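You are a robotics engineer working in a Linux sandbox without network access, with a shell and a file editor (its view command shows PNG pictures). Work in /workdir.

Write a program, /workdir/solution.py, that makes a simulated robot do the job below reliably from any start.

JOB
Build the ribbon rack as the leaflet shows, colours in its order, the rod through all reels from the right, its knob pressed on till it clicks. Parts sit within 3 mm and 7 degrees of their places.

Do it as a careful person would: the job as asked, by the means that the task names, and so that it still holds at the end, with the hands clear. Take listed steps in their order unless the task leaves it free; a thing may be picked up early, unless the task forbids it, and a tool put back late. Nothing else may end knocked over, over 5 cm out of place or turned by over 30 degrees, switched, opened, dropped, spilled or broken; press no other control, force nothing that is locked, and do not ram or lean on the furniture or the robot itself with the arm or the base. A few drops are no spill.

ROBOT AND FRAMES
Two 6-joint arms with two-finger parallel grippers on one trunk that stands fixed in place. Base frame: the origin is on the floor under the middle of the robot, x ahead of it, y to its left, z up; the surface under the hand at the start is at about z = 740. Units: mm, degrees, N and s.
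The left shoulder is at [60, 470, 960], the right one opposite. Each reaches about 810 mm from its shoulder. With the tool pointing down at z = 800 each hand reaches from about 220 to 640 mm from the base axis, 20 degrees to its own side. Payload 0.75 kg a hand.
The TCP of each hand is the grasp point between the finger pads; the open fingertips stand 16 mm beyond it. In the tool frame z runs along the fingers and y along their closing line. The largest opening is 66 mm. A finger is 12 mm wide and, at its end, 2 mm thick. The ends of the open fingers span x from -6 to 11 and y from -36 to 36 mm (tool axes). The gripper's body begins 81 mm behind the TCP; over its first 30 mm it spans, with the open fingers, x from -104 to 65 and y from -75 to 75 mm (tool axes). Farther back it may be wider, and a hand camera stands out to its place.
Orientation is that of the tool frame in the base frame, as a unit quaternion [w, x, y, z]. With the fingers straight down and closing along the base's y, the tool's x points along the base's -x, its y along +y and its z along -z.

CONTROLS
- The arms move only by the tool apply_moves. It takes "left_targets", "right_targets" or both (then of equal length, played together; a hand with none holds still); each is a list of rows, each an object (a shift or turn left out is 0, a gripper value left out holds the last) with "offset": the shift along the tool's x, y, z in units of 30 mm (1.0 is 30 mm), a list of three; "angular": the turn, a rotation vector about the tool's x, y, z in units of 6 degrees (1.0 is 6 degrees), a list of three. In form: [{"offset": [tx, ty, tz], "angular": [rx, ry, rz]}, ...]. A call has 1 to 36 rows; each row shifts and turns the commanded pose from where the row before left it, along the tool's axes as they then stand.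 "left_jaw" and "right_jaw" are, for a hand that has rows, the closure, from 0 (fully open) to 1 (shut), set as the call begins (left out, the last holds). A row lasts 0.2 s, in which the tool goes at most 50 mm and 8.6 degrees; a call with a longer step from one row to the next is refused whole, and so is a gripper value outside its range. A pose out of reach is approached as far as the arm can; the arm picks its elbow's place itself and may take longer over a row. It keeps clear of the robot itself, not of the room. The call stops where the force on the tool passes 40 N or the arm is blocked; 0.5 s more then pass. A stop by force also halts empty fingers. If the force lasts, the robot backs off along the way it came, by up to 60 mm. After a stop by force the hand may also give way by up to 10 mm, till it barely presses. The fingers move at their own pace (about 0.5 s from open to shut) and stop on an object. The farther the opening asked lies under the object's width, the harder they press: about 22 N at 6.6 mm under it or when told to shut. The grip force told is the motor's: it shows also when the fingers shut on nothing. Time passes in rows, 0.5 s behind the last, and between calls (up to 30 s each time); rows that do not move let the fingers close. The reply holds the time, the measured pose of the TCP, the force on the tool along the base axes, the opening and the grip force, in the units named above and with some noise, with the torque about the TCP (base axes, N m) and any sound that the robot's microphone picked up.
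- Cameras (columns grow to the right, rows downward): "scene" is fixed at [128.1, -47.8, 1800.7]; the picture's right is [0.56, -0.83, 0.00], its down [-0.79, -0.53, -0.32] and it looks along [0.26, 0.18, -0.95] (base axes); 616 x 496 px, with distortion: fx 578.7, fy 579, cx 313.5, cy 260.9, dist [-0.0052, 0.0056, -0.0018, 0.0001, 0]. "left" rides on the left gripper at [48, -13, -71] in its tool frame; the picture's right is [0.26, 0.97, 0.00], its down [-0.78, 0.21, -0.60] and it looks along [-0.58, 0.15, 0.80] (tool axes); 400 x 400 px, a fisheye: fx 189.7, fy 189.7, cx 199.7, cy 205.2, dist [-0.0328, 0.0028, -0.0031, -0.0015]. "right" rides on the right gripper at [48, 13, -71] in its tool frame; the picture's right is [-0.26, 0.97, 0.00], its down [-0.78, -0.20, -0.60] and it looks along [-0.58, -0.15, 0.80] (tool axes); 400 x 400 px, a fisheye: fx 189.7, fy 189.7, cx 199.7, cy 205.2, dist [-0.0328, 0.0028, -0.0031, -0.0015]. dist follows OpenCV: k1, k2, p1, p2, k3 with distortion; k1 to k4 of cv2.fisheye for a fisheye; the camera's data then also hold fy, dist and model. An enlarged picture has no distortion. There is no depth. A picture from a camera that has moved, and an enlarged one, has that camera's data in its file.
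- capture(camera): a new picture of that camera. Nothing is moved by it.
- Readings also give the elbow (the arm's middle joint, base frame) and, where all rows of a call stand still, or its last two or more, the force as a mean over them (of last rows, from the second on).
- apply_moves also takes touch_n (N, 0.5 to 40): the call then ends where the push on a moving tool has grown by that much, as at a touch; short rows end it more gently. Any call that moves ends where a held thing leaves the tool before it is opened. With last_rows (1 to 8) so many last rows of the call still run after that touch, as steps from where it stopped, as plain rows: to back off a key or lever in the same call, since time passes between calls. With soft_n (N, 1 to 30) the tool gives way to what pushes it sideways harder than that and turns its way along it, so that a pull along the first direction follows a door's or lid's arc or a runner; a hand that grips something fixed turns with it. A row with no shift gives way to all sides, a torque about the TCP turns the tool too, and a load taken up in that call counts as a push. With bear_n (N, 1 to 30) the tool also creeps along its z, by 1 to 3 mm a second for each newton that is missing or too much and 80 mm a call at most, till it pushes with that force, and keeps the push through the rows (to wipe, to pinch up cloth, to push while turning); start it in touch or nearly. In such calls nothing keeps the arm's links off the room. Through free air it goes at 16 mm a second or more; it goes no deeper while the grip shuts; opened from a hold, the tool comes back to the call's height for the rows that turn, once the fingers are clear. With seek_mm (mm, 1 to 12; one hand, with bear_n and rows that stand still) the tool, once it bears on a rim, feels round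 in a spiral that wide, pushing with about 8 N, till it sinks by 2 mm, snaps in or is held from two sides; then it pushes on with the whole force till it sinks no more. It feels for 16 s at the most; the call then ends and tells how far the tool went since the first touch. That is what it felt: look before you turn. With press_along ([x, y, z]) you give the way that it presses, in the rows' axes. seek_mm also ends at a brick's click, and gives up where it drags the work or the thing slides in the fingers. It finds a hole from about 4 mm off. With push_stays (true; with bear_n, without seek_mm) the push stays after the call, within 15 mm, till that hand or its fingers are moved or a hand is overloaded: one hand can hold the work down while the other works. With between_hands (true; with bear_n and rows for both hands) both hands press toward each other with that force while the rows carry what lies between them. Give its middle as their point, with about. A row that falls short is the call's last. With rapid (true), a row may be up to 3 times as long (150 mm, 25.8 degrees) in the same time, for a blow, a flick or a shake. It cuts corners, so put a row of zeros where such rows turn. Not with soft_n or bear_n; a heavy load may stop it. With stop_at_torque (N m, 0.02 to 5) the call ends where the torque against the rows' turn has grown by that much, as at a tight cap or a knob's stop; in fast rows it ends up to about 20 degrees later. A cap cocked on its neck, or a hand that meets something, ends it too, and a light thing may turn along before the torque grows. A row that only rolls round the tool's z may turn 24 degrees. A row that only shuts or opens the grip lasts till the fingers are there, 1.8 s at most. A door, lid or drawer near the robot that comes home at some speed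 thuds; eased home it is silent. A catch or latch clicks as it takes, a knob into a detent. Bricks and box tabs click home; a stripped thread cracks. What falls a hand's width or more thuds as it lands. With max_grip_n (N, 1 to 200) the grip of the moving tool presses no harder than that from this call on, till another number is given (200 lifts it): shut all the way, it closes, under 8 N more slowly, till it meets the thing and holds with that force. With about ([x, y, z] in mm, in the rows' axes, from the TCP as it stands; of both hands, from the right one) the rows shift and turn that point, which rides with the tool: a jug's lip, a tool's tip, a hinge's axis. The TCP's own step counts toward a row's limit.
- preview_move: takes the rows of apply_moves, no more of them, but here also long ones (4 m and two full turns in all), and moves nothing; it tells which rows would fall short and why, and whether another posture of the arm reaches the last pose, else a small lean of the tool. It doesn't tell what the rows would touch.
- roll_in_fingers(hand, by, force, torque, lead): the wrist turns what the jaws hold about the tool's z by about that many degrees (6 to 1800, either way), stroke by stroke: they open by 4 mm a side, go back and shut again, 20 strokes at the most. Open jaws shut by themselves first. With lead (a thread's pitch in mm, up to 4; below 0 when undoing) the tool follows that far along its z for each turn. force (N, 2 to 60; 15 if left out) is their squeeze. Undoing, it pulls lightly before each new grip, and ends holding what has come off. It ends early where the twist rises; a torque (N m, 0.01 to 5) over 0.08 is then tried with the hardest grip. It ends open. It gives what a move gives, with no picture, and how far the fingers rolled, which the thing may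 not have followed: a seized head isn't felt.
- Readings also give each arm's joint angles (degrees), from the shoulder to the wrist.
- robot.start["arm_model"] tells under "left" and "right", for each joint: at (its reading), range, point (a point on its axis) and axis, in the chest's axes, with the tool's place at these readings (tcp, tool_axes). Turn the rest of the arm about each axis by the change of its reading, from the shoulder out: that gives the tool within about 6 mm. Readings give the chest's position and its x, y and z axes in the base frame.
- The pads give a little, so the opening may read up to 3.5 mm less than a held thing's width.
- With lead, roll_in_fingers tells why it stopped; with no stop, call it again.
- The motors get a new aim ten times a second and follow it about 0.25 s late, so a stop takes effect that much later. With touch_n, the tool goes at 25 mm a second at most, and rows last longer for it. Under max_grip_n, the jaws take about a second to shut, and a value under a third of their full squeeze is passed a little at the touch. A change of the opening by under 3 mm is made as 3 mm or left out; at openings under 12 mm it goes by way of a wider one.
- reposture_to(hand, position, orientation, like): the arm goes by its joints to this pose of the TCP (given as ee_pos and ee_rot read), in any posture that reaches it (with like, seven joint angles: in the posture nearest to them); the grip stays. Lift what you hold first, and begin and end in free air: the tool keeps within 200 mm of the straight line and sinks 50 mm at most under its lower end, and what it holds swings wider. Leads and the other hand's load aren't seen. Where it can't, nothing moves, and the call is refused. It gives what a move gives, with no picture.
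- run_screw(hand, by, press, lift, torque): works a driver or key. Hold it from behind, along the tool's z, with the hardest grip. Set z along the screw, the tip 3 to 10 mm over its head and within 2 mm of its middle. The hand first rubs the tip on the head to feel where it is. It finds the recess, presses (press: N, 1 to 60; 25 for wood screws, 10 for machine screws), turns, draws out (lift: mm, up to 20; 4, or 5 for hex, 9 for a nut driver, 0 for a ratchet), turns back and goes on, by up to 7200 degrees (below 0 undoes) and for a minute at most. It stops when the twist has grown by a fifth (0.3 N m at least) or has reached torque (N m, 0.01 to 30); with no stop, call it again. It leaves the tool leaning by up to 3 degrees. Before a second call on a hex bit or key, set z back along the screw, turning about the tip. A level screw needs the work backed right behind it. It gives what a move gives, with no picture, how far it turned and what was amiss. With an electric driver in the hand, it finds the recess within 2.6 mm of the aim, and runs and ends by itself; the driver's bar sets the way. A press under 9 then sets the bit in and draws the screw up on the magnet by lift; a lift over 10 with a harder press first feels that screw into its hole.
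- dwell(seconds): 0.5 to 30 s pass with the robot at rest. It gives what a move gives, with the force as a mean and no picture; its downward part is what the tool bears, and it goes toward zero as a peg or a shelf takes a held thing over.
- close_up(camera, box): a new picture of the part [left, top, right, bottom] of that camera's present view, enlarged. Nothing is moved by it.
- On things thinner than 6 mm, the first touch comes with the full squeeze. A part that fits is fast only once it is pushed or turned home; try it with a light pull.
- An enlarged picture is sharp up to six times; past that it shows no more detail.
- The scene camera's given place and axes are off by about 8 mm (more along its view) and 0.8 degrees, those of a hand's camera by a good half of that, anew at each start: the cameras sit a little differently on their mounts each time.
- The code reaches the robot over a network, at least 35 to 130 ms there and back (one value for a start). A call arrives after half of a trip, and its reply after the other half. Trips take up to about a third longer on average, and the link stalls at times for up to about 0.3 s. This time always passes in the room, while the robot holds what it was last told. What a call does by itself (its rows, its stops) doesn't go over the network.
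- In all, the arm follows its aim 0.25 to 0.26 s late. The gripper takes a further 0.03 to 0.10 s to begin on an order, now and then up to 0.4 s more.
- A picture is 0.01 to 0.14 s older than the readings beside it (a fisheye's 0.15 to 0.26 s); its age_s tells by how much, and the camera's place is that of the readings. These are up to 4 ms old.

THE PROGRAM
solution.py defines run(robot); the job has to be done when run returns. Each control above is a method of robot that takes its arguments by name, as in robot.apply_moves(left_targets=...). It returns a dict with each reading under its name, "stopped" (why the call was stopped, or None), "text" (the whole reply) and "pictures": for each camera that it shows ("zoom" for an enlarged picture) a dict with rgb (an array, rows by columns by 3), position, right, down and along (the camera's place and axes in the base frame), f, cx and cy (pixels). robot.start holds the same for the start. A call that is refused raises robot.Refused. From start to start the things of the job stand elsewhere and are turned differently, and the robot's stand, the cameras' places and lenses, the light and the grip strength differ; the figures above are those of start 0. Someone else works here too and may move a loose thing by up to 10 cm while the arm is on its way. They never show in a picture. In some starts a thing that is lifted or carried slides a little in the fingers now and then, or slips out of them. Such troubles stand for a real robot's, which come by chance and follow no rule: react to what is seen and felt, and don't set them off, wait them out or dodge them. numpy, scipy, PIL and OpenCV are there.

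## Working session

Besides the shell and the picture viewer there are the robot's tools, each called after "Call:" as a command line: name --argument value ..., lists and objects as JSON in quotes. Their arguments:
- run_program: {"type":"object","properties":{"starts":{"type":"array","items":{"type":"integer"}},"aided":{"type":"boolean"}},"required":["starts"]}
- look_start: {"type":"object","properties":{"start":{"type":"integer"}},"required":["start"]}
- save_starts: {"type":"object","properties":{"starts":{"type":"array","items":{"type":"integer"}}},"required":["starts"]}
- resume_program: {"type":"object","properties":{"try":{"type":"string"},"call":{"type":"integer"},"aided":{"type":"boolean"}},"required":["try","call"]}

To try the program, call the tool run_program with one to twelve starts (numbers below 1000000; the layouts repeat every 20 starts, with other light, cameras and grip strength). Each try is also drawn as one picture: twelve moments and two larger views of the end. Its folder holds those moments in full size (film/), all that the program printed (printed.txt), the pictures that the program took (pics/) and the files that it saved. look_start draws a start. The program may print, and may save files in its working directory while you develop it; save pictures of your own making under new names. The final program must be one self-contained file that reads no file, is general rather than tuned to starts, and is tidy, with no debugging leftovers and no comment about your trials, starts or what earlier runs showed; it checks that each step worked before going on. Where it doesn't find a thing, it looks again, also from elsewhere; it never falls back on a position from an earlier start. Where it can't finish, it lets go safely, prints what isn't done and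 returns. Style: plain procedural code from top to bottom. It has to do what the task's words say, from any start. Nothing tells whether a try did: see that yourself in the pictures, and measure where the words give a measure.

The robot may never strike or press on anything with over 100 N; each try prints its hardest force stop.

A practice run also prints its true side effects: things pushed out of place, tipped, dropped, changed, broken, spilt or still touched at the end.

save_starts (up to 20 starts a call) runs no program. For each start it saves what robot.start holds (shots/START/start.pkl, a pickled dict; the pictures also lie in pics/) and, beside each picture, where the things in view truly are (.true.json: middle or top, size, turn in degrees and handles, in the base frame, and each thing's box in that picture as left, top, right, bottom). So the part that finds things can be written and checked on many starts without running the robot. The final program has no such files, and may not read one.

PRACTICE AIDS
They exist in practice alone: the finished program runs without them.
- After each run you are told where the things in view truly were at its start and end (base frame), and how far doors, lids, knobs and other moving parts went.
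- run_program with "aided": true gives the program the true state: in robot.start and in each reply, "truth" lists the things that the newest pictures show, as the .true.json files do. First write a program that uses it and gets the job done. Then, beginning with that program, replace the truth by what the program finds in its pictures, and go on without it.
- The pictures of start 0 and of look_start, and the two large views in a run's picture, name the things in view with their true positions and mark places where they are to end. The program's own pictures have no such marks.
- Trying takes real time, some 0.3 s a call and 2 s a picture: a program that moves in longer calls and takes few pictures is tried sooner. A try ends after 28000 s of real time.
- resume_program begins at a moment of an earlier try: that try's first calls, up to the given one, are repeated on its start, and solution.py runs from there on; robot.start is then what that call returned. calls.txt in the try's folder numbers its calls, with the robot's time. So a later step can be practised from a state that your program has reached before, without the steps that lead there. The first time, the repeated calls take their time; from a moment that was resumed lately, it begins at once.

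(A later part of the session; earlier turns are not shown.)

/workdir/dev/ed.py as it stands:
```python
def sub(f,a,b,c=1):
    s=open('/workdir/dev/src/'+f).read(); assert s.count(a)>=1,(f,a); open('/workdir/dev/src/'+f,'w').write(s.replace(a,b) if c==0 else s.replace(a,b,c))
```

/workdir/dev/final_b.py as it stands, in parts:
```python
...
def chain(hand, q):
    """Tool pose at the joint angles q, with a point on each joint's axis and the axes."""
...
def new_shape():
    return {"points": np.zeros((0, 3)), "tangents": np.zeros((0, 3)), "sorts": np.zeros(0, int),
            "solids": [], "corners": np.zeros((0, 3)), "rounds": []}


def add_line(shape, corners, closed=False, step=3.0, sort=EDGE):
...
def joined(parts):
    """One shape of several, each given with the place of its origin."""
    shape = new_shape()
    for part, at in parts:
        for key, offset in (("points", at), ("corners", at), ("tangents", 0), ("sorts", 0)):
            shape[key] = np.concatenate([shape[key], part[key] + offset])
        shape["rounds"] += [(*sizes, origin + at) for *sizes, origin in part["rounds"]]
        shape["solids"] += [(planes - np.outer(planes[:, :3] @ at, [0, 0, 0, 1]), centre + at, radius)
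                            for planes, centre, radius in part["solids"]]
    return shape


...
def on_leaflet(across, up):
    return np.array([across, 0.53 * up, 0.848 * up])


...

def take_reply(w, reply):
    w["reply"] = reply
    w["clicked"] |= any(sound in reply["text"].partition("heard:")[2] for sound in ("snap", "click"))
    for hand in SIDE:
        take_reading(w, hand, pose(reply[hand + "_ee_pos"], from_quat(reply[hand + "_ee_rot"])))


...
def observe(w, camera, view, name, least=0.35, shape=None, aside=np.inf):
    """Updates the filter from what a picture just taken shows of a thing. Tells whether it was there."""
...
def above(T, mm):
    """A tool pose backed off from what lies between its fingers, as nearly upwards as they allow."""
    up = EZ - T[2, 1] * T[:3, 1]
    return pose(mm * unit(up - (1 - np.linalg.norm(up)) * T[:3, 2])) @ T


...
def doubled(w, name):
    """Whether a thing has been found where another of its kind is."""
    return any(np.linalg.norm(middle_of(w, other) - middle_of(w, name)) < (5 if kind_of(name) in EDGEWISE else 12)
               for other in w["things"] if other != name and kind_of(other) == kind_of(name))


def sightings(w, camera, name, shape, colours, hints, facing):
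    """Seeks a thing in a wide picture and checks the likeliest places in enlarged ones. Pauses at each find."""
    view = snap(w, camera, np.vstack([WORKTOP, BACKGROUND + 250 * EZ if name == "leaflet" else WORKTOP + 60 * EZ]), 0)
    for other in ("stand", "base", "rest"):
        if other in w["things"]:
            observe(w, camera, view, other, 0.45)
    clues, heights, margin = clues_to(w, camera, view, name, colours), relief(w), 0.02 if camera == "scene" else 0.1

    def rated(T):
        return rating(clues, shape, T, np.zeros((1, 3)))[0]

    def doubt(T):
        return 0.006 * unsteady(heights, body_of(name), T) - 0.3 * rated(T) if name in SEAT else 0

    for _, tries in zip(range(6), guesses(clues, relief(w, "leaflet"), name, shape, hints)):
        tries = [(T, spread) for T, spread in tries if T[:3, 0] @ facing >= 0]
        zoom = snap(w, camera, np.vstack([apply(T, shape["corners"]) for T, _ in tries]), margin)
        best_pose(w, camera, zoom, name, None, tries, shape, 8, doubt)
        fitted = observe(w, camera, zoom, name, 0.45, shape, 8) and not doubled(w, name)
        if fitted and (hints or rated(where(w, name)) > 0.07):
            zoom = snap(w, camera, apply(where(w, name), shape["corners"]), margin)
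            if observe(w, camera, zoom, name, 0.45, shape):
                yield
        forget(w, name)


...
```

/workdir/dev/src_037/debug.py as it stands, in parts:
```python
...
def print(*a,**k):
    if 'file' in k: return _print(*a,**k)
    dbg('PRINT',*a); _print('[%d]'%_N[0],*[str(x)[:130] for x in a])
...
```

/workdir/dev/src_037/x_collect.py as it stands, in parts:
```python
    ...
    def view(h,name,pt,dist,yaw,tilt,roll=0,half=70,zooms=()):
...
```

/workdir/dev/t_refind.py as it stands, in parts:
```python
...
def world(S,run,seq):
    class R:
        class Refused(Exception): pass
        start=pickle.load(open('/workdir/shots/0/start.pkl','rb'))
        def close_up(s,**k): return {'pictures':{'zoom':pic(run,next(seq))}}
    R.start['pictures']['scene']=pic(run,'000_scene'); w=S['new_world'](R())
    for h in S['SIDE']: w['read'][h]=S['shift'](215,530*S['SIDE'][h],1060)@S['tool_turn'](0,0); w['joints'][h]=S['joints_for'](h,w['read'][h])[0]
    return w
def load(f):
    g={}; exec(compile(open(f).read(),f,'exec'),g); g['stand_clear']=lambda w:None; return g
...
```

View /workdir/dev/v.png

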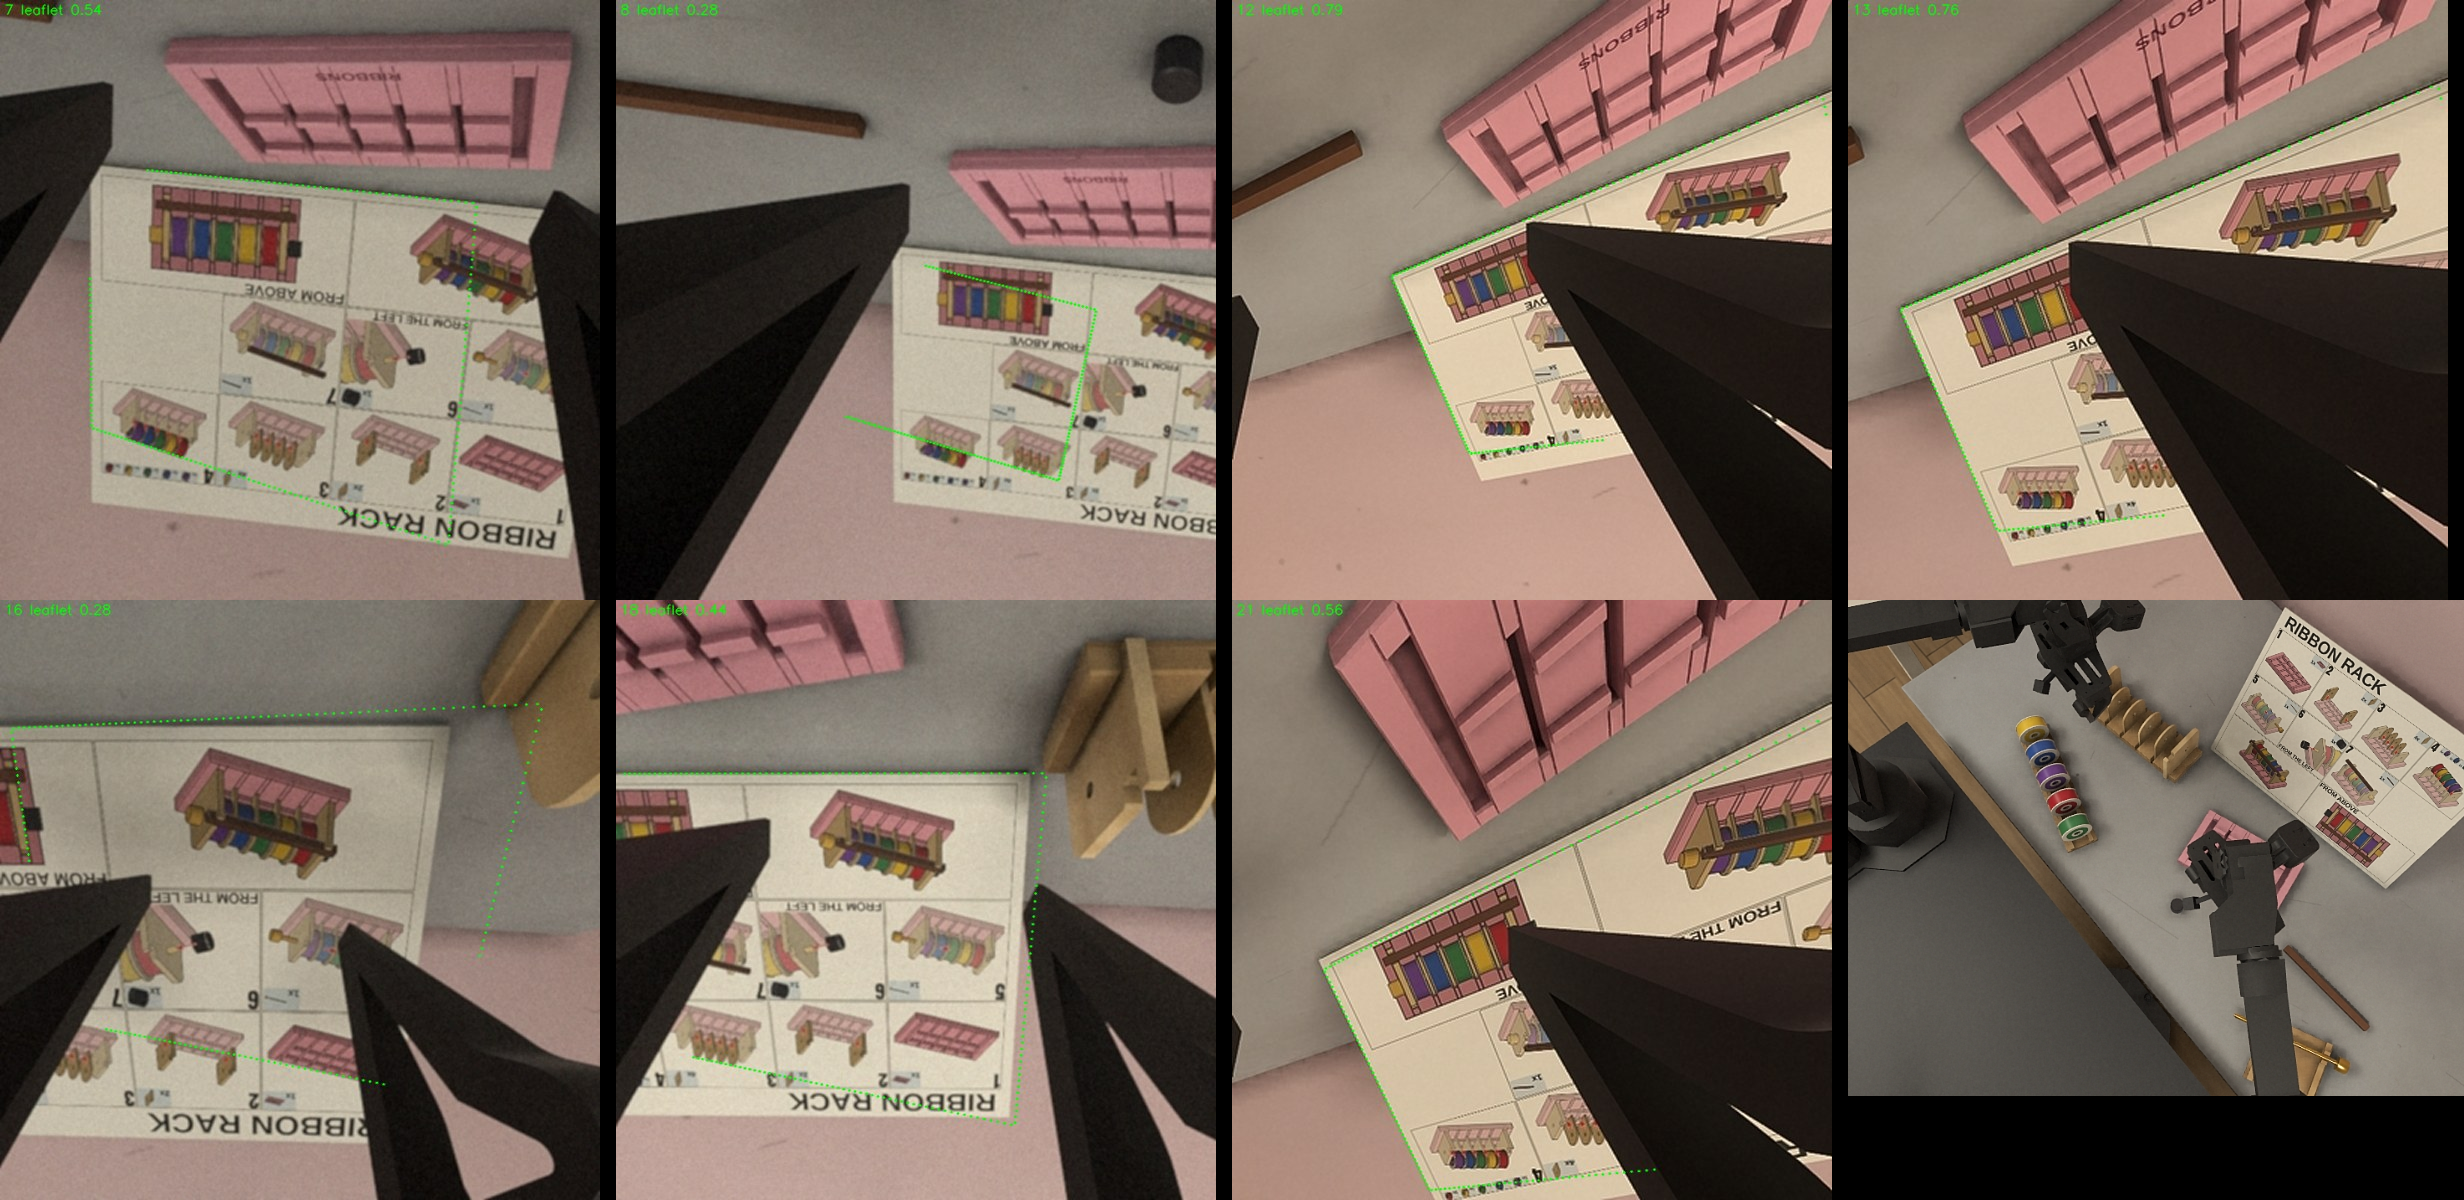

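```bash
cd /workdir/dev; cat t_refind.py | head -50; cat src/main.py; grep -h "match scene leaflet" ../runs/03[0-8]_*/log.txt | awk '{print $8}' | sort -n | tr '\n' ' '; echo; python3 lg.py 034_start231 0 14 | cut -c1-140; ls ../runs/034_start231/pics | head -12
```

```text
import runpy,json,pickle,sys,numpy as np
from PIL import Image
np.set_printoptions(precision=2,suppress=True,linewidth=200)
def pic(run,n):
    d=json.load(open('/workdir/runs/%s/pics/%s.json'%(run,n))); d={k:np.array(v) if isinstance(v,list) else v for k,v in d.items()}
    d['rgb']=np.array(Image.open('/workdir/runs/%s/pics/%s.png'%(run,n)).convert('RGB')); return d
def world(S,run,seq):
    class R:
        class Refused(Exception): pass
        start=pickle.load(open('/workdir/shots/0/start.pkl','rb'))
        def close_up(s,**k): return {'pictures':{'zoom':pic(run,next(seq))}}
    R.start['pictures']['scene']=pic(run,'000_scene'); w=S['new_world'](R())
    for h in S['SIDE']: w['read'][h]=S['shift'](215,530*S['SIDE'][h],1060)@S['tool_turn'](0,0); w['joints'][h]=S['joints_for'](h,w['read'][h])[0]
    return w
def load(f):
    g={}; exec(compile(open(f).read(),f,'exec'),g); g['stand_clear']=lambda w:None; return g
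if __name__=='__main__':
  for f in ('/workdir/dev/final_a.py','/workdir/solution.py'):
    S=load(f); w=world(S,'037_start273',iter(['379_zoom','380_zoom','381_zoom','381_zoom','381_zoom']))
    S['hang'](w,'base',None,S['flat_pose'](369,97,-84),S['spread_of'](3,1))
    for n in S['SEAT']:
        if n not in ('bar','knob'): S['hang'](w,n,'base',S['SEAT'][n],S['spread_of'](1,1))
    w['colour']={n:[c] for n,c in zip(S['REELS'],S['RIBBONS'])}; w['surveyed']={}
    S['find'](w,'base'); T=S['where'](w,'base'); print(f,T[:3,3],S['yaw_of'](T))


# ---------------------------------------------------------------- the job

def back_off(w, hand):
    """Frees a hand from whatever it was doing when a step failed."""
    anchor(w, hand)
    check_grip(w, hand)
    name = held(w, hand)
    if name == "base":
        release(w, hand, where(w, name))
        lost(w, name)
    elif name == "rod" and threaded(w):
        if rod_tip(w)[0] > -88:
            pull_rod(w)
        else:
            leave_rod(w)
    elif name == "knob" and np.linalg.norm((between(w, "base", name) - SEAT[name])[:3, 3]) < 20:
        move(w, hand, [carrying(w, hand, where(w, name) @ shift(-22))], 20)
    if where(w, hand)[2, 3] < TABLE + 140:
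        goal = drawn_in(hand, above(where(w, hand), 50))
        move(w, hand, [goal if room_at(hand, goal) > 0 else lifted(hand, where(w, hand), 50)], 40,
             None if held(w, hand) else opening(w, hand) + 10)


def regroup(w, afresh):
    """Backs both hands off and finds what is lost. To begin afresh, what they hold is put down and looked at anew.
    A base that is still empty may be put right again."""
    for hand in SIDE:
        back_off(w, hand)
    for hand, name in ((hand, held(w, hand)) for hand in SIDE):
        if name and afresh:
            lay_aside(w, hand)
            lost(w, name)
    while w["lost"]:
        name = min(w["lost"], key=lambda name: name in SEAT)
        find(w, name)
        w["lost"].remove(name)
    if "table" in w and "base" not in w["parent"].values():
        lay_base(w)


STEPS = [("finding the parts", survey),
         ("laying the base", lay_base),
         *[("setting in the " + name, seat_plate, name) for name in ("end 1", "end 0")],
         *[("setting in the divider %d" % k, seat_plate, "divider %d" % k) for k in range(4)],
         *[("setting in the " + name, seat_reel, name) for name in REELS],
         ("threading the rod", thread_rod, "rod"),
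         ("pressing the knob on", press_knob, "knob"),
         ("centring the rod", centre_rod),
         ("laying the bar", lay_bar, "bar"),
         ("taking the hands away", stand_clear)]


def carry_out(w, what, step, *names):
    """Does a step, and begins it again after a trouble. Tells whether it got done."""
    for attempt in range(12):
        try:
            if attempt or not w["aim"]:
                regroup(w, afresh=attempt % 4 == 3)
            step(w, *names)
            return True
        except (Trouble, w["robot"].Refused) as trouble:
            print("Trouble while %s: %s" % (what, trouble))
            if w["vain searches"] > 2:
                break
    return False


def run(robot):
    w, steps = new_world(robot), list(STEPS)
    while steps and carry_out(w, *steps[0]):
        steps.pop(0)
    if not steps:
        print("The rack is built.")
        return
    for hand in SIDE:
        for action in (back_off, lay_aside, park):
            try:
                action(w, hand)
            except (Trouble, robot.Refused) as trouble:
                print("Trouble while letting go:", trouble)
    print("Not done: " + ", ".join(step[0] for step in steps) + ".")
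0.09 0.13 0.13 0.16 0.16 0.17 0.17 0.18 0.18 0.19 0.19 0.21 0.22 0.23 0.23 0.23 0.25 0.25 0.26 0.26 0.27 0.28 0.29 0.29 0.30 0.31 0.31 0.32 0.33 0.35 0.35 0.35 0.36 0.38 0.38 0.38 0.39 0.39 0.40 0.40 0.40 0.40 0.40 0.40 0.40 0.41 0.41 0.41 0.41 0.42 0.42 0.42 0.42 0.43 0.43 0.43 0.43 0.43 0.44 0.44 0.44 0.44 0.44 0.44 0.44 0.44 0.45 0.45 0.45 0.45 0.45 0.45 0.46 0.46 0.46 0.46 0.46 0.46 0.46 0.46 0.47 0.47 0.47 0.47 0.47 0.47 0.47 0.47 0.48 0.48 0.48 0.48 0.48 0.49 0.49 0.49 0.49 0.50 0.50 0.50 0.50 0.50 0.51 0.52 0.52 0.52 0.52 0.52 0.52 0.52 0.53 0.53 0.53 0.53 0.53 0.53 0.54 0.54 0.54 0.54 0.54 0.54 0.54 0.54 0.55 0.55 0.55 0.55 0.56 0.56 0.56 0.56 0.56 0.57 0.58 0.58 0.58 0.58 0.58 0.58 0.58 0.58 0.59 0.59 0.60 0.60 0.60 0.60 0.60 0.61 0.61 0.61 0.62 0.62 0.62 0.62 0.63 0.63 0.63 0.63 0.64 0.64 0.64 0.65 0.65 0.65 0.66 0.67 0.68 0.68 0.68 0.69 0.69 0.69 0.69 0.69 0.69 0.70 0.71 0.71 0.73 0.73 0.73 0.73 0.73 0.74 0.74 0.74 0.75 0.75 0.76 0.76 0.76 0.77 0.77 0.77 0.77 0.77 0.77 0.77 0.77 0.77 0.77 0.78 0.78 0.78 0.78 0.78 0.78 0.78 0.78 0.79 0.79 0.79 0.79 0.79 0.79 0.79 0.79 0.79 0.79 0.79 0.79 0.79 0.80 0.80 0.80 0.80 0.80 0.80 0.80 0.80 0.80 0.80 0.80 0.80 0.80 0.80 0.80 0.80 0.80 0.80 0.80 0.80 0.80 0.80 0.80 0.80 0.80 0.81 0.81 0.81 0.81 0.81 0.81 0.81 0.81 0.81 0.81 0.81 0.81 0.81 0.82 0.82 0.82 0.82 0.82 0.82 0.82 0.82 0.82 0.82 0.82 0.82 0.82 0.82 0.82 0.82 0.82 0.83 0.83 0.83 0.83 0.83 0.83 0.83 0.83 0.83 0.83 0.83 0.83 0.83 0.83 0.83 0.83 0.83 0.83 0.83 0.83 0.83 0.83 0.83 0.83 0.83 0.83 0.83 0.83 0.83 0.83 0.83 0.83 0.83 0.83 0.83 0.83 0.83 0.83 0.83 0.83 0.83 0.83 0.83 0.83 0.83 0.83 0.83 0.83 0.83 0.83 0.83 0.83 0.83 0.83 0.83 0.83 0.83 0.83 0.83 0.83 0.83 0.83 0.83 0.83 0.83 0.83 0.83 0.83 0.83 0.83 0.83 0.83 0.83 0.83 0.83 0.83 0.83 0.83 0.83 0.83 0.83 0.83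 0.83 0.83 0.83 0.84 0.84 0.84 0.84 0.84 0.84 0.84 0.84 0.84 0.84 0.84 0.84 0.84 0.84 0.84 0.84 0.84 0.84 0.84 0.84 0.84 0.84 0.84 0.84 0.84 0.84 0.84 0.84 0.84 0.84 0.84 0.84 0.84 0.84 0.84 0.84 0.84 0.84 0.84 0.84 0.84 0.84 0.84 0.84 0.84 0.84 0.84 0.84 0.85 0.85 0.85 0.85 0.85 0.85 0.85 0.85 0.85 0.85 0.85 0.85 0.85 0.85 0.85 0.85 0.85 0.85 0.85 0.85 0.85 0.85 0.85 0.85 0.85 0.85 0.85 0.85 0.85 0.85 0.85 0.85 0.85 0.85 0.85 0.85 0.85 0.85 0.85 0.85 0.85 0.85 0.85 0.85 0.85 0.85 0.85 0.85 0.85 0.85 0.85 0.85 0.85 0.85 0.85 0.85 0.85 0.85 0.86 0.86 0.86 0.86 0.86 0.86 0.86 0.86 0.86 0.86 0.86 0.86 0.86 0.86 0.86 0.86 0.86 0.86 0.86 0.86 0.86 0.86 0.86 0.86 0.86 0.86 0.86 0.87 0.87 0.87 0.87 0.87 0.87 0.87 0.87 0.87 0.88 0.88 0.88 0.88 0.88 0.88 0.89 0.89 0.89 0.89 0.89 0.89 0.89 0.89 0.89 0.89 0.90 0.90 0.90 0.90 0.90 0.90 0.90 0.90 0.90 0.90 0.90 0.90 0.90 0.90 0.90 0.90 0.90 0.90 0.90 0.90 0.90 0.90 0.90 0.90 0.90 0.90 0.91 0.91 
0 CWD /workdir/runs/034_start231 [349.6, 43.2, 1027.4]
0 REGROUP False
2 STEP finding the parts
2 FIND leaflet
3 travel left at [213.8 530. 1059.2] miss [1.2 -0.0 0.7] room 76 w 66.0 3.4s
4 travel right at [215.6 -529. 1059.] miss [-0.5 -1.0 0.9] room 76 w 66.0 3.1s
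5 likely 19 2450 [(0.83, [620.0, -23.0, 740.0], -95), (0.71, [630.0, -23.0, 740.0], -95), (0.62, [621.0, -17.0, 740.0], -100)] 0.5s
6 match scene leaflet n 156 m 0.90 odd 5.7 chg [-8.1 -17.7 -4.0 1.3 0.7 -5.]
7 match scene leaflet n 156 m 0.90 odd 0.2 chg [0.0 0.2 -0.5 0.1 0.0 0.]
7 FOUND leaflet [619.4 -20.7 736.5] yaw -95.8 up [-0.0 0.0 1.]
8 match scene leaflet n 156 m 0.90 odd 0.1 chg [0.0 0.0 -0.1 0.0 0. -0.0]
8 FIND base
9 likely 65 22472 [(0.74, [445.0, -255.0, 740.0], -85), (0.72, [440.0, -255.0, 740.0], -85), (0.67, [440.0, -265.0, 740.0], 95)] 5.2s
10 match scene base n 902 m 0.73 odd 4.7 chg [3.4 -6.5 0.5 -0.5 0.7 0.0]
11 match scene base n 902 m 0.74 odd 0.7 chg [-0.1 -0.2 0.5 -0.1 0.1 0.0]
11 FOUND base [452.5 -270.9 740.] yaw -85.2 up [-0. -0. 1.]
11 FIND stand
12 match scene base n 902 m 0.64 odd 2.2 chg [-0.1 0.2 0.0 -0.0 -0.0 0.]
12 likely 71 22472 [(0.71, [455.0, 125.0, 740.0], -104), (0.69, [455.0, 120.0, 740.0], -104), (0.67, [455.0, 120.0, 740.0], 77)] 12.9s
13 match scene stand n 1714 m 0.63 odd 9.3 chg [5.7 -5.8 -0.8 0.1 -0.0 9.3]
14 match scene stand n 1714 m 0.63 odd 0.1 chg [-0.0 -0.0 -0.0 0.0 -0. 0.]
14 FOUND stand [451.8 121.8 740.] yaw -104.3 up [0. 0. 1.]
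14 FIND cradle
000_left.json
000_left.png
000_right.json
000_right.png
000_scene.json
000_scene.png
006_zoom.json
006_zoom.png
007_zoom.json
007_zoom.png
008_zoom.json
008_zoom.png
```

```bash
cd /workdir/dev; cat replay.py; sed -n 1,60p src/debug.py; sed -n 95,178p src/fit.py
```

```text
"""replay.py run... : feeds a run's recorded replies to solution.py and tells where its calls first differ"""
import pickle,runpy,os,sys,glob,time,numpy as np
from PIL import Image
def flat(x):
    if isinstance(x,dict): return [v for k in sorted(x) for v in flat(x[k])]
    if isinstance(x,(list,tuple)): return [v for y in x for v in flat(y)]
    return [] if isinstance(x,str) else [float(x)]
class Stop(BaseException): pass
class R:
    class Refused(Exception): pass
    def __init__(s,run):
        d='/workdir/runs/'+run; c=pickle.load(open(d+'/calls.pkl','rb')); s.start=c['start']; s.calls=c['calls']; s.k=0; s.worst=0
        s.pics=sorted(glob.glob(d+'/pics/*_zoom.png'),key=lambda f:int(os.path.basename(f).split('_')[0]))
    def __getattr__(s,n):
        def f(**k):
            if s.k==len(s.calls): raise Stop('more calls than recorded')
            n0,k0,r=s.calls[s.k]; s.k+=1; a,b=flat(k),flat(k0)
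            if n!=n0 or len(a)!=len(b) or np.abs(np.subtract(a,b)).max()>(1.5 if n=='close_up' else 0.02):
                raise Stop('differs at call %d of %d: %s/%s %s'%(s.k,len(s.calls),n,n0,np.abs(np.subtract(a,b)).max() if len(a)==len(b) else (len(a),len(b))))
            s.worst=max(s.worst,np.abs(np.subtract(a,b)).max())
            if isinstance(r,str): raise s.Refused(r)
            if n=='close_up': r['pictures']['zoom']['rgb']=np.array(Image.open(s.pics.pop(0)).convert('RGB'))
            return r
        return f
os.makedirs('/tmp/sm',exist_ok=True); os.chdir('/tmp/sm')
for run in sys.argv[1:]:
    r=R(run); t=time.time()
    try: runpy.run_path(os.environ.get('SOL','/workdir/solution.py'),{'print':lambda *a:None})['run'](r); print(run,'same to the end',r.k,len(r.calls),end=' ')
    except Stop as e: print(run,e,end=' ')
    print('worst %.1e, %.0f s'%(r.worst,time.time()-t),flush=True)


# ======== DEV ONLY
import pickle, time as _time
from PIL import Image as _Image
np.set_printoptions(precision=2,suppress=True,linewidth=200)
_LOG=open('log.txt','w'); _N=[0]; _CALLS=[]; _SHOT={}; _QUIET=[0]
def dbg(*a):
    print('[%d]'%_N[0],*a,file=_LOG,flush=True)
class _Wrap:
    def __init__(s,r): s._r=r; s.start=r.start; s.Refused=r.Refused
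    def __getattr__(s,n):
        def f(**k):
            try: r=getattr(s._r,n)(**k)
            except s.Refused as e:
                dbg('REFUSED',n,e); _CALLS.append((n,k,str(e))); raise
            _N[0]+=1
            _CALLS.append((n,k,{a:({c:{x:y for x,y in p.items() if x!='rgb'} for c,p in b.items()} if a=='pictures' else b) for a,b in r.items()}))
            if r.get('stopped'): dbg('STOPPED',r['stopped'])
            extra=[] if 'truth' in r and not 'heard' in r['text'] else [l[:200] for l in r['text'].split('\n') if 'click' in l or not l.startswith(('time','left','right','chest','stopped')) and 'of its own' not in l and l!='taken']
            if extra: dbg('TEXT',extra)
            return r
        return f
def _draw(w,camera,view,name,fit,shape=None):
    key=id(view)
    if key not in _SHOT:
        _SHOT.clear()
        _SHOT[key]=(view,'ov_%04d_%s.jpg'%(_N[0],camera[0]),cv2.resize(view['rgb'],None,fx=1.5,fy=1.5,interpolation=cv2.INTER_CUBIC),[])
    _,fn,im,names=_SHOT[key]
    shape=shape or (finger_shape(opening(w,name)) if name in SIDE else shape_of(name))
    col=[(0,255,0),(0,255,255),(255,255,0),(255,0,255)][len(names)%4]; names.append(name)
    pts=visible_edges(view,shape,fit['pose'],screens(w,camera,name))[0]
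    for u in project(view,apply(fit['pose'],pts)) if len(pts) else []:
        cv2.circle(im,(int(((u[0]+.5)*1.5-.5)*16),int(((u[1]+.5)*1.5-.5)*16)),11,col,-1,cv2.LINE_AA,4)
    cv2.putText(im,'%d %s %.2f'%(_N[0],name,fit['match']),(4,14*len(names)),0,.45,col,1,cv2.LINE_AA)
    _Image.fromarray(im).save(fn,quality=88)
_match=match
def match(w,camera,view,name,*a,**k):
    t=_time.time()
    fit=_match(w,camera,view,name,*a,**k)
    if fit is None: dbg('  match',camera,name,None)
    else:
        dbg('  match',camera,name,'n',fit['count'],'m %.2f odd %.1f'%(fit['match'],fit['odd']),'chg',fit['change']*[1,1,1,57.3,57.3,57.3],'sd',np.sqrt(np.diag(np.linalg.inv(np.linalg.inv(fit['spread'])+fit['info'])))*[1,1,1,57.3,57.3,57.3],'%.1fs'%(_time.time()-t))
        if not _QUIET[0]:
            _draw(w,camera,view,name,fit,*a[:1])
    return fit
_best_pose=best_pose; _observe=observe
def best_pose(*a,**k):
    _QUIET[0]=1
    try: return _best_pose(*a,**k)
    finally: _QUIET[0]=0
def observe(*a,**k):
    _QUIET[0]=0
    return _observe(*a,**k)
_likely=likely_poses
def likely_poses(*a):
    t=_time.time(); r=_likely(*a); dbg('  likely',len(a[4]),len(a[5]),[(round(float(s),2),T[:3,3].round().tolist(),round(yaw_of(T))) for s,T in sorted(r,key=lambda o:-o[0])[:3]],'%.1fs'%(_time.time()-t)); return r
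_find=find
def find(w,name,*a,**k):
    dbg('FIND',name); r=_find(w,name,*a,**k); T=where(w,name); dbg('FOUND',name,T[:3,3].round(1),'yaw %.1f'%yaw_of(T),'up',T[2,:3]); return r
    """For eight directions, how near each pixel is to an edge with that normal."""
    maps = []
    for a, mask in zip(np.arange(8) * np.pi / 8, masks):
        c, s = np.float32(np.cos(a)), np.float32(np.sin(a))
        response = np.linalg.norm(view["dx"] * c + view["dy"] * s, axis=2)
        response -= np.linalg.norm(view["dy"] * c - view["dx"] * s, axis=2) + 1.5 * view["grain"]
        response = np.maximum(response, 0) * mask
        response = cv2.dilate(response / (response + np.float32(0.025)), np.ones((blur, blur), np.uint8))
        maps.append(cv2.GaussianBlur(response, (0, 0), blur / 2))
    return np.array(maps)


def direction_bins(normals):
    return np.round(np.arctan2(normals[:, 1], normals[:, 0]) * 8 / np.pi).astype(int) % 8


def search_pose(view, pixels, normals, change, spread):
    """The few changes of pose within the spread (a covariance) that lay most edge points on edges."""
    rng = np.random.default_rng(0)
    root, some = np.linalg.cholesky(spread), rng.permutation(len(pixels))[:250]
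    pixels, bins, change = pixels[some], direction_bins(normals[some]), change[some] @ root
    power, ways = np.linalg.eigh(np.einsum("nij,nik->jk", change, change) / len(change))
    sizes = np.sqrt(np.maximum(power, 1e-9))
    if sizes.max() < 1.5:
        return [np.zeros(6)]
    last = np.array(view["light"].shape[::-1]) - 1
    count = int(np.clip(6 * np.maximum(1, 0.3 * sizes).prod(), 3000, 20000))
    tries = 1.25 * rng.standard_normal((count, 6)) * np.minimum(1, sizes / 4) @ ways.T
    for blur in (7, 5, 3, 3):
        if blur not in view:
            view[blur] = edge_maps(view, blur)
        score = 0
        for pixel, by_try, direction in zip(pixels, change, bins):
            column, row = np.clip(np.rint(pixel + tries @ by_try.T), 0, last).astype(int).T
            score += view[blur][direction][row, column] / len(pixels)
        ranked, kept = tries[np.argsort(0.002 * np.sum(tries ** 2, axis=1) - score)[:400]], []
        while len(ranked) and len(kept) < 12:
            kept.append(ranked[0])
            ranked = ranked[np.linalg.norm((ranked - ranked[0]) @ ways * sizes, axis=1) > 1.5 * blur]
        jitter = rng.standard_normal((len(kept), 120, 6)) * np.minimum(0.6, 0.45 * blur / sizes) @ ways.T
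        tries = np.vstack([kept, (np.array(kept)[:, None, :] + jitter).reshape(-1, 6)])
    return [root @ k for k in kept[:3]]


def refine_pose(view, shape, T0, spread, others, change):
    """Pulls a shape onto the edges in a picture. The pose is T0 @ small(change), in the camera's frame.
    A seventh number lets round sides look a little thicker or thinner than they are."""
    stiffness = block_diag(np.linalg.inv(spread), 2.0)
    for reach, widths in ((6, (3.0, 2.2, 1.6, 1.2)), (3, (1.2, 0.9, 0.7, 0.6, 0.6))):
        T = T0 @ small(change)
        points, tangents, sorts = visible_edges(view, shape, T, others)
        if len(points) < 12:
            return None
        pixels, normals, by_pose = linearise(view, T, points, tangents)
        offsets, strengths = edge_candidates(view, pixels, normals, sorts == GROOVE, reach)
        rows, step = np.column_stack([np.einsum("ni,nij->nj", normals, by_pose), sorts == ROUND]), np.zeros(7)
        for width in widths:
            misses = offsets - (rows @ step)[:, None]
            shares = strengths * np.exp(-0.5 * (misses / width) ** 2)
            total = shares.sum(axis=1)
            weights = total / (total + 0.15) / max(1, len(rows) / 150)
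            targets = (shares * offsets).sum(axis=1) / (total + 1e-12)
            info = rows.T @ (rows * weights[:, None])
            step = np.linalg.solve(info + stiffness, rows.T @ (weights * targets) - stiffness[:, :6] @ change)
        change = six(small(change) @ small(step[:6]))
    support = (strengths * np.exp(-0.5 * (offsets - (rows @ step)[:, None]) ** 2)).max(axis=1)
    info -= np.outer(info[6], info[6]) / (info + stiffness)[6, 6]
    return {"pose": T0 @ small(change), "change": change, "info": info[:6, :6], "count": len(rows),
            "match": float(support.mean()), "odd": float(change @ stiffness[:6, :6] @ change + 2 * step[6] ** 2)}


def fit_shape(view, shape, T0, spread, others=(), aside=np.inf):
    """Best pose of a shape near T0 (camera frame) in a picture, or None. It is sought no farther than
    about aside (mm) across the line of sight, and a pose that hides much more of it counts for less."""
    points, tangents, _ = visible_edges(view, shape, T0, others)
    if len(points) < 12:
        return None
    ray, narrow = unit(inv(T0)[:3, 3]), np.linalg.inv(spread)
    narrow[:3, :3] += (np.eye(3) - np.outer(ray, ray)) / aside ** 2
    starts = search_pose(view, *linearise(view, T0, points, tangents), np.linalg.inv(narrow))
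    fits = [fit for fit in (refine_pose(view, shape, T0, spread, others, start) for start in starts) if fit]
    for fit in fits:
        fit["match"] *= min(1, fit["count"] / (0.6 * len(points)))
    return max(fits, key=lambda fit: fit["match"] - 0.002 * fit["odd"], default=None)
```

```bash
cd /workdir/dev; for d in ../runs/0{2[0-9],3[0-8]}_*; do [ -f $d/log.txt ] && grep -B1 -m1 "FOUND leaflet" $d/log.txt | head -1 | awk -v d=$(basename $d) '{printf "%s:%s:%s ", d,$3,$8}'; done; echo
cat > t_leaf.py <<'E'
import sys,glob,os,cv2,numpy as np
from t_refind import *
S=load(sys.argv[1]); outs=[]
for run in sys.argv[2:]:
    names=[os.path.basename(f)[:-4] for f in sorted(glob.glob('/workdir/runs/%s/pics/*_zoom.png'%run))]
    w=world(S,run,iter(names)); w['things']=[]
    S['find'](w,'leaflet'); cam,view=next(S['views_of'](w,'leaflet'))
    A,U=np.meshgrid(np.arange(-215,215,.5),np.arange(130,-5,-.5))
    P=np.stack([A,.53*U,.848*U],-1)
    px=S['project'](view,S['apply'](S['between'](w,'scene camera','leaflet'),P)).astype(np.float32)
    im=cv2.remap(view['rgb'],px[...,0],px[...,1],cv2.INTER_CUBIC)
    for a in range(-200,201,20): cv2.line(im,(int((a+215)*2),0),(int((a+215)*2),6 if a%100 else 14),(0,0,255))
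    for u in range(0,131,10): cv2.line(im,(850,int((130-u)*2)),(860,int((130-u)*2)),(0,0,255))
    outs.append(im)
Image.fromarray(cv2.resize(np.vstack(outs)[:,430:],None,fx=2,fy=2)).save('v.png')
E
OMP_NUM_THREADS=1 python3 t_leaf.py final_b.py 034_start231 037_start275 037_start280
```

```text
021_start1:scene:0.81 021_start13:scene:0.79 021_start16:scene:0.84 021_start17:scene:0.85 021_start19:scene:0.85 021_start8:scene:0.83 021_start9:scene:0.77 022_start0:scene:0.82 022_start1:scene:0.82 022_start10:scene:0.84 022_start13:scene:0.80 022_start14:scene:0.82 022_start2:scene:0.81 022_start3:scene:0.85 022_start4:scene:0.81 022_start5:scene:0.79 022_start6:scene:0.85 022_start7:scene:0.81 022_start9:scene:0.77 023_start1:scene:0.81 023_start11:scene:0.81 023_start12:scene:0.79 023_start13:scene:0.80 023_start15:scene:0.85 023_start16:scene:0.84 023_start17:scene:0.85 023_start18:scene:0.81 023_start19:scene:0.85 023_start6:scene:0.85 023_start7:scene:0.81 023_start8:scene:0.84 026_start20:scene:0.81 026_start22:scene:0.86 026_start23:scene:0.78 026_start24:scene:0.77 026_start25:scene:0.91 026_start26:scene:0.82 026_start27:scene:0.84 026_start29:scene:0.82 026_start31:scene:0.78 026_start36:scene:0.79 026_start37:scene:0.86 026_start38:scene:0.81 027_start40:scene:0.86 027_start41:scene:0.85 027_start42:scene:0.83 027_start43:scene:0.84 027_start44:scene:0.85 027_start45:scene:0.91 027_start47:scene:0.83 027_start49:scene:0.84 027_start53:scene:0.91 027_start56:scene:0.79 027_start58:scene:0.79 027_start71:scene:0.83 028_start42:scene:0.83 028_start43:scene:0.84 028_start46:scene:0.84 028_start47:scene:0.83 028_start48:scene:0.84 028_start49:scene:0.84 028_start50:scene:0.84 028_start52:scene:0.80 028_start54:scene:0.84 028_start55:scene:0.80 028_start57:scene:0.85 028_start71:scene:0.83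 029_start42:scene:0.83 029_start52:scene:0.80 029_start55:scene:0.80 029_start57:scene:0.85 029_start60:scene:0.83 029_start61:scene:0.77 029_start64:scene:0.83 029_start65:scene:0.81 029_start71:scene:0.83 029_start73:scene:0.81 029_start76:scene:0.80 029_start79:scene:0.84 030_start100:scene:0.84 030_start101:scene:0.83 030_start102:scene:0.84 030_start103:scene:0.83 030_start104:scene:0.79 030_start105:scene:0.90 030_start106:scene:0.84 030_start107:scene:0.80 030_start108:scene:0.85 030_start109:scene:0.81 030_start110:scene:0.83 030_start111:scene:0.84 031_start132:scene:0.79 031_start133:scene:0.80 031_start134:scene:0.85 031_start135:scene:0.83 031_start136:scene:0.83 031_start137:scene:0.81 031_start138:scene:0.82 031_start139:scene:0.77 031_start140:scene:0.82 031_start142:scene:0.90 031_start143:scene:0.85 031_start149:scene:0.83 033_start202:scene:0.79 033_start207:scene:0.83 033_start212:scene:0.81 033_start213:scene:0.84 033_start214:scene:0.82 033_start215:scene:0.80 033_start216:scene:0.84 033_start217:scene:0.89 033_start218:scene:0.81 033_start219:scene:0.77 033_start238:scene:0.82 033_start239:scene:0.82 034_start220:scene:0.86 034_start221:scene:0.83 034_start223:scene:0.84 034_start224:scene:0.84 034_start225:scene:0.85 034_start226:scene:0.83 034_start228:scene:0.88 034_start229:scene:0.81 034_start230:scene:0.91 034_start231:scene:0.90 034_start242:scene:0.81 034_start247:scene:0.82 038_start214:left:0.82 038_start271:right:0.79 038_start272:left:0.83 038_start273:scene:0.90 038_start274:scene:0.80 038_start275:right:0.76 038_start278:left:0.73 038_start280:left:0.51 
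```

View /workdir/dev/v.png

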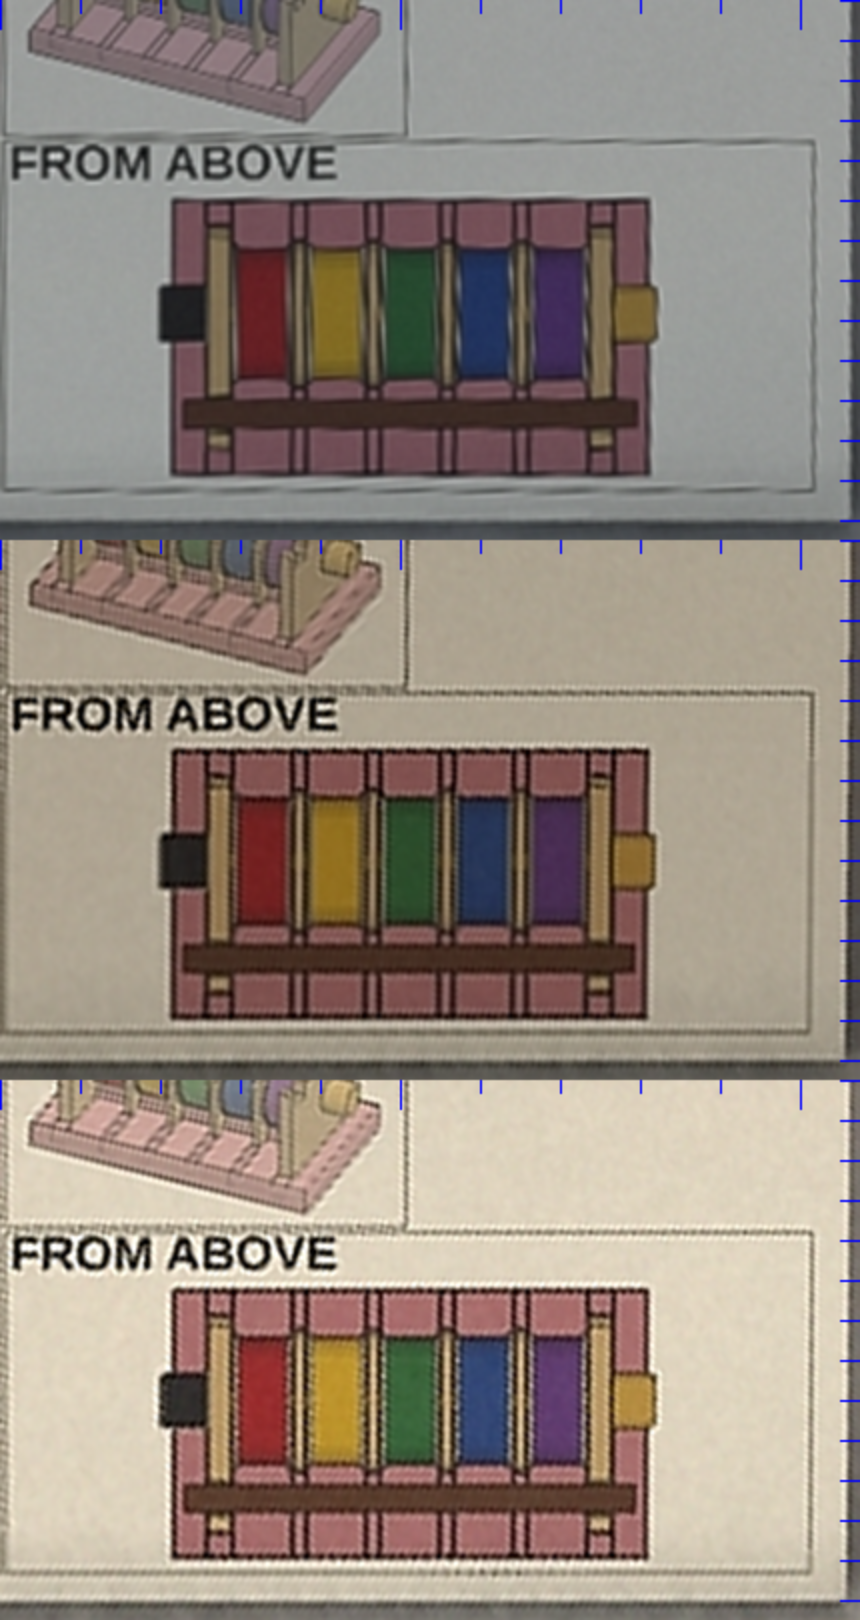

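```bash
cd /workdir/dev; cp -r src src_038; cat > t_hand.py <<'E'
import sys,glob,os,pickle,itertools,numpy as np
from PIL import Image
from t_refind import *
TRUE={275:(631,29,-82),280:(620,17,-95),271:(628,-16,-93),272:(670,-75,-88),278:(686,-68,-91),214:(597,-127,-83)}
S=load(sys.argv[1]); 
for st in map(int,sys.argv[2:]):
    d='/workdir/runs/038_start%d'%st; c=pickle.load(open(d+'/calls.pkl','rb')); pics=sorted(glob.glob(d+'/pics/*_zoom.png'))
    groups=[]; last=None
    for n,k,r in c['calls']:
        if n=='close_up':
            r['pictures']['zoom']['rgb']=np.array(Image.open(pics.pop(0)).convert('RGB'))
            if last is not None: groups.append((last,k['camera'],[])); last=None
            groups[-1][2].append(r)
        elif not isinstance(r,str): last=r
    for rep,cam,rs in groups:
        if len(rs)<2: continue
        seq=itertools.chain(rs,itertools.repeat(rs[-1]))
        class R:
            class Refused(Exception): pass
            start=c['start']
            def close_up(s,**k): return next(seq)
        w=S['new_world'](R()); S['take_reply'](w,rep); w['things']=[]
        log=[]; o=S['match']
        def m(*a,**k):
            f=o(*a,**k); log.append(round(f['match'],2) if f else None); return f
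        S['match']=m
        got=next(S['sightings'](w,cam,'leaflet',S['shape_of']('leaflet'),['white'],[],np.zeros(3)),'none'); S['match']=o
        if got is None:
            T=S['where'](w,'leaflet'); print(st,cam,T[:3,3].round(),round(S['yaw_of'](T)),'true',TRUE[st],log[-2:],len(log),flush=True)
        else: print(st,cam,'none',max(x or 0 for x in log),len(log),flush=True)
E
python3 - <<'E'
from ed import sub
sub('parts.py','''    shape = new_shape()
    sheet = [on_leaflet(across, up) for across, up in ((-212.5, 0), (212.5, 0), (212.5, 298), (-212.5, 298))]
    add_line(shape, sheet, True, 6.0)
''','''    """The sheet, and on it the outline of the drawing that shows the rack from above."""
    shape = new_shape()
    sheet, drawing = ([on_leaflet(*corner) for corner in ((left, low), (right, low), (right, high), (left, high))]
                      for left, right, low, high in ((-212.5, 212.5, 0, 298), (43, 162, 11, 78)))
    add_line(shape, sheet, True, 6.0)
    add_line(shape, drawing, True, 5.0)
''')
sub('find.py','''        fitted = observe(w, camera, zoom, name, 0.45, shape, 8) and not doubled(w, name)''','''        fitted = observe(w, camera, zoom, name, least, shape, 8) and not doubled(w, name)''')
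sub('find.py','''            if observe(w, camera, zoom, name, 0.45, shape):
                yield''','''            if observe(w, camera, zoom, name, least, shape):
                yield''')
sub('find.py','''0.02 if camera == "scene" else 0.1

    def rated''','''0.02 if camera == "scene" else 0.1
    least = 0.62 if name == "leaflet" else 0.45

    def rated''')
E
./b.sh; cp ../solution.py final_c.py; cp final_b.py ../solution.py; export OMP_NUM_THREADS=1; (timeout 280 python3 t_hand.py final_c.py 275 280 214 > /tmp/a1 2>&1 &  timeout 280 python3 t_hand.py final_c.py 271 272 278 > /tmp/a2 2>&1; wait); cat /tmp/a1 /tmp/a2
```

```text
275 left none 0.45 22
275 right none 0.73 13
280 left none 0.53 27
214 left none 0.42 12
271 left none 0.68 21
271 right [636. -38. 733.] -97 true (628, -16, -93) [0.76, 0.75] 19
272 left [707. -10. 735.] -83 true (670, -75, -88) [0.78, 0.76] 10
278 left none 0.55 20
278 right none 0.58 18
278 left none 0.58 18
```

```bash
cd /workdir/dev; cp src_038/parts.py src/parts.py; ./b.sh; cp ../solution.py final_c.py; cp final_b.py ../solution.py; export OMP_NUM_THREADS=1; (timeout 280 python3 t_hand.py final_c.py 275 280 214 > /tmp/a1 2>&1 &  timeout 280 python3 t_hand.py final_c.py 271 272 278 > /tmp/a2 2>&1; wait); cat /tmp/a1 /tmp/a2
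cat > t_share.py <<'E'
import sys,glob,os,runpy,numpy as np
sys.argv,runs=sys.argv[:1],sys.argv[1:]
exec(open('replay.py').read())
for run in runs:
    S={'print':lambda *a:None}; exec(compile(open('/workdir/dev/final_b.py').read(),'s','exec'),S)
    lsa=S['linear_sum_assignment']
    def l(f):
        o=lsa(f); print(run,o[1],(-f)[np.arange(5),o[1]].round(2),flush=True); return o
    S['linear_sum_assignment']=l
    r=R(run); w=S['new_world'](r)
    if run.startswith('038') and run[-3:] not in ('273','274'):
        cams=S['cameras']; S['cameras']=lambda w,n:(c for c in cams(w,n) if c!='scene')
    try:
        for h in S['SIDE']: S['back_off'](w,h)
        S['find'](w,'leaflet'); S['ribbons_on'](w,'leaflet',[[S['on_leaflet'](66 + 18.4 * k + dx, up) for dx in (-2, 0, 2) for up in range(40, 62, 3)] for k in range(5)])
    except (Stop,S['Trouble']) as e: print(run,e)
E
(python3 t_share.py 038_start{271,272,275,278,214,280,273,274} > /tmp/a1 2>&1 & python3 t_share.py 034_start{220,221,223,224,225,226,228,229,230,231,242,247} > /tmp/a2 2>&1; wait); cat /tmp/a1 /tmp/a2
```

```text
275 left none 0.54 18
275 right [630.  61. 730.] -61 true (631, 29, -82) [0.79, 0.76] 10
280 left none 0.83 44
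214 left [ 597. -127.  739.] -83 true (597, -127, -83) [0.82, 0.82] 10
271 left none 0.68 34
271 right [628. -16. 733.] -93 true (628, -16, -93) [0.79, 0.79] 19
272 left [670. -75. 739.] -88 true (670, -75, -88) [0.83, 0.83] 10
278 left none 0.85 36
278 right none 0.78 27
278 left none 0.69 14
038_start271 [0 1 2 3 4] [1. 1. 1. 1. 1.]
038_start272 [0 1 2 3 4] [1.   1.   0.88 0.92 1.  ]
038_start275 [3 2 4 1 0] [0.   0.   0.   0.58 1.  ]
038_start275 [2 1 3 4 0] [0.   0.92 0.5  1.   0.25]
038_start278 [0 1 2 3 4] [1. 1. 1. 1. 1.]
038_start214 [0 1 2 3 4] [1. 1. 1. 1. 1.]
038_start280 [0 1 2 3 4] [0. 0. 0. 0. 0.]
038_start280 [1 0 2 3 4] [0.58 0.   0.   0.   0.  ]
038_start280 [0 1 2 3 4] [0. 0. 0. 0. 0.]
038_start280 [0 1 2 3 4] [0. 0. 0. 0. 0.]
038_start280 [1 0 2 3 4] [0.79 0.   0.   0.   0.  ]
038_start280 [0 1 2 3 4] [0. 0. 0. 0. 0.]
038_start280 [0 1 2 3 4] [0.12 0.12 0.   0.   0.  ]
038_start280 [0 1 2 3 4] [0. 0. 0. 0. 0.]
038_start280 [0 1 2 3 4] [0. 0. 0. 0. 0.]
038_start280 [0 1 2 3 4] [0. 0. 0. 0. 0.]
038_start280 [0 1 2 3 4] [0. 0. 0. 0. 0.]
038_start280 no camera shows the leaflet well enough
038_start273 [0 1 2 3 4] [1. 1. 1. 1. 1.]
038_start274 [0 1 2 3 4] [1. 1. 1. 1. 1.]
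034_start220 [0 1 2 3 4] [1. 1. 1. 1. 1.]
034_start221 [0 1 2 3 4] [1. 1. 1. 1. 1.]
034_start223 differs at call 6 of 455: close_up/close_up 38.0
034_start224 [0 1 2 3 4] [1. 1. 1. 1. 1.]
034_start225 [0 1 2 3 4] [1. 1. 1. 1. 1.]
034_start226 [0 1 2 3 4] [1. 1. 1. 1. 1.]
034_start228 [0 1 2 3 4] [1. 1. 1. 1. 1.]
034_start229 [0 1 2 3 4] [1. 1. 1. 1. 1.]
034_start230 [0 1 2 3 4] [1. 1. 1. 1. 1.]
034_start231 [0 1 2 3 4] [1. 1. 1. 1. 1.]
034_start242 [0 1 2 3 4] [1. 1. 1. 1. 1.]
034_start247 [0 1 2 3 4] [1. 1. 1. 1. 1.]
```

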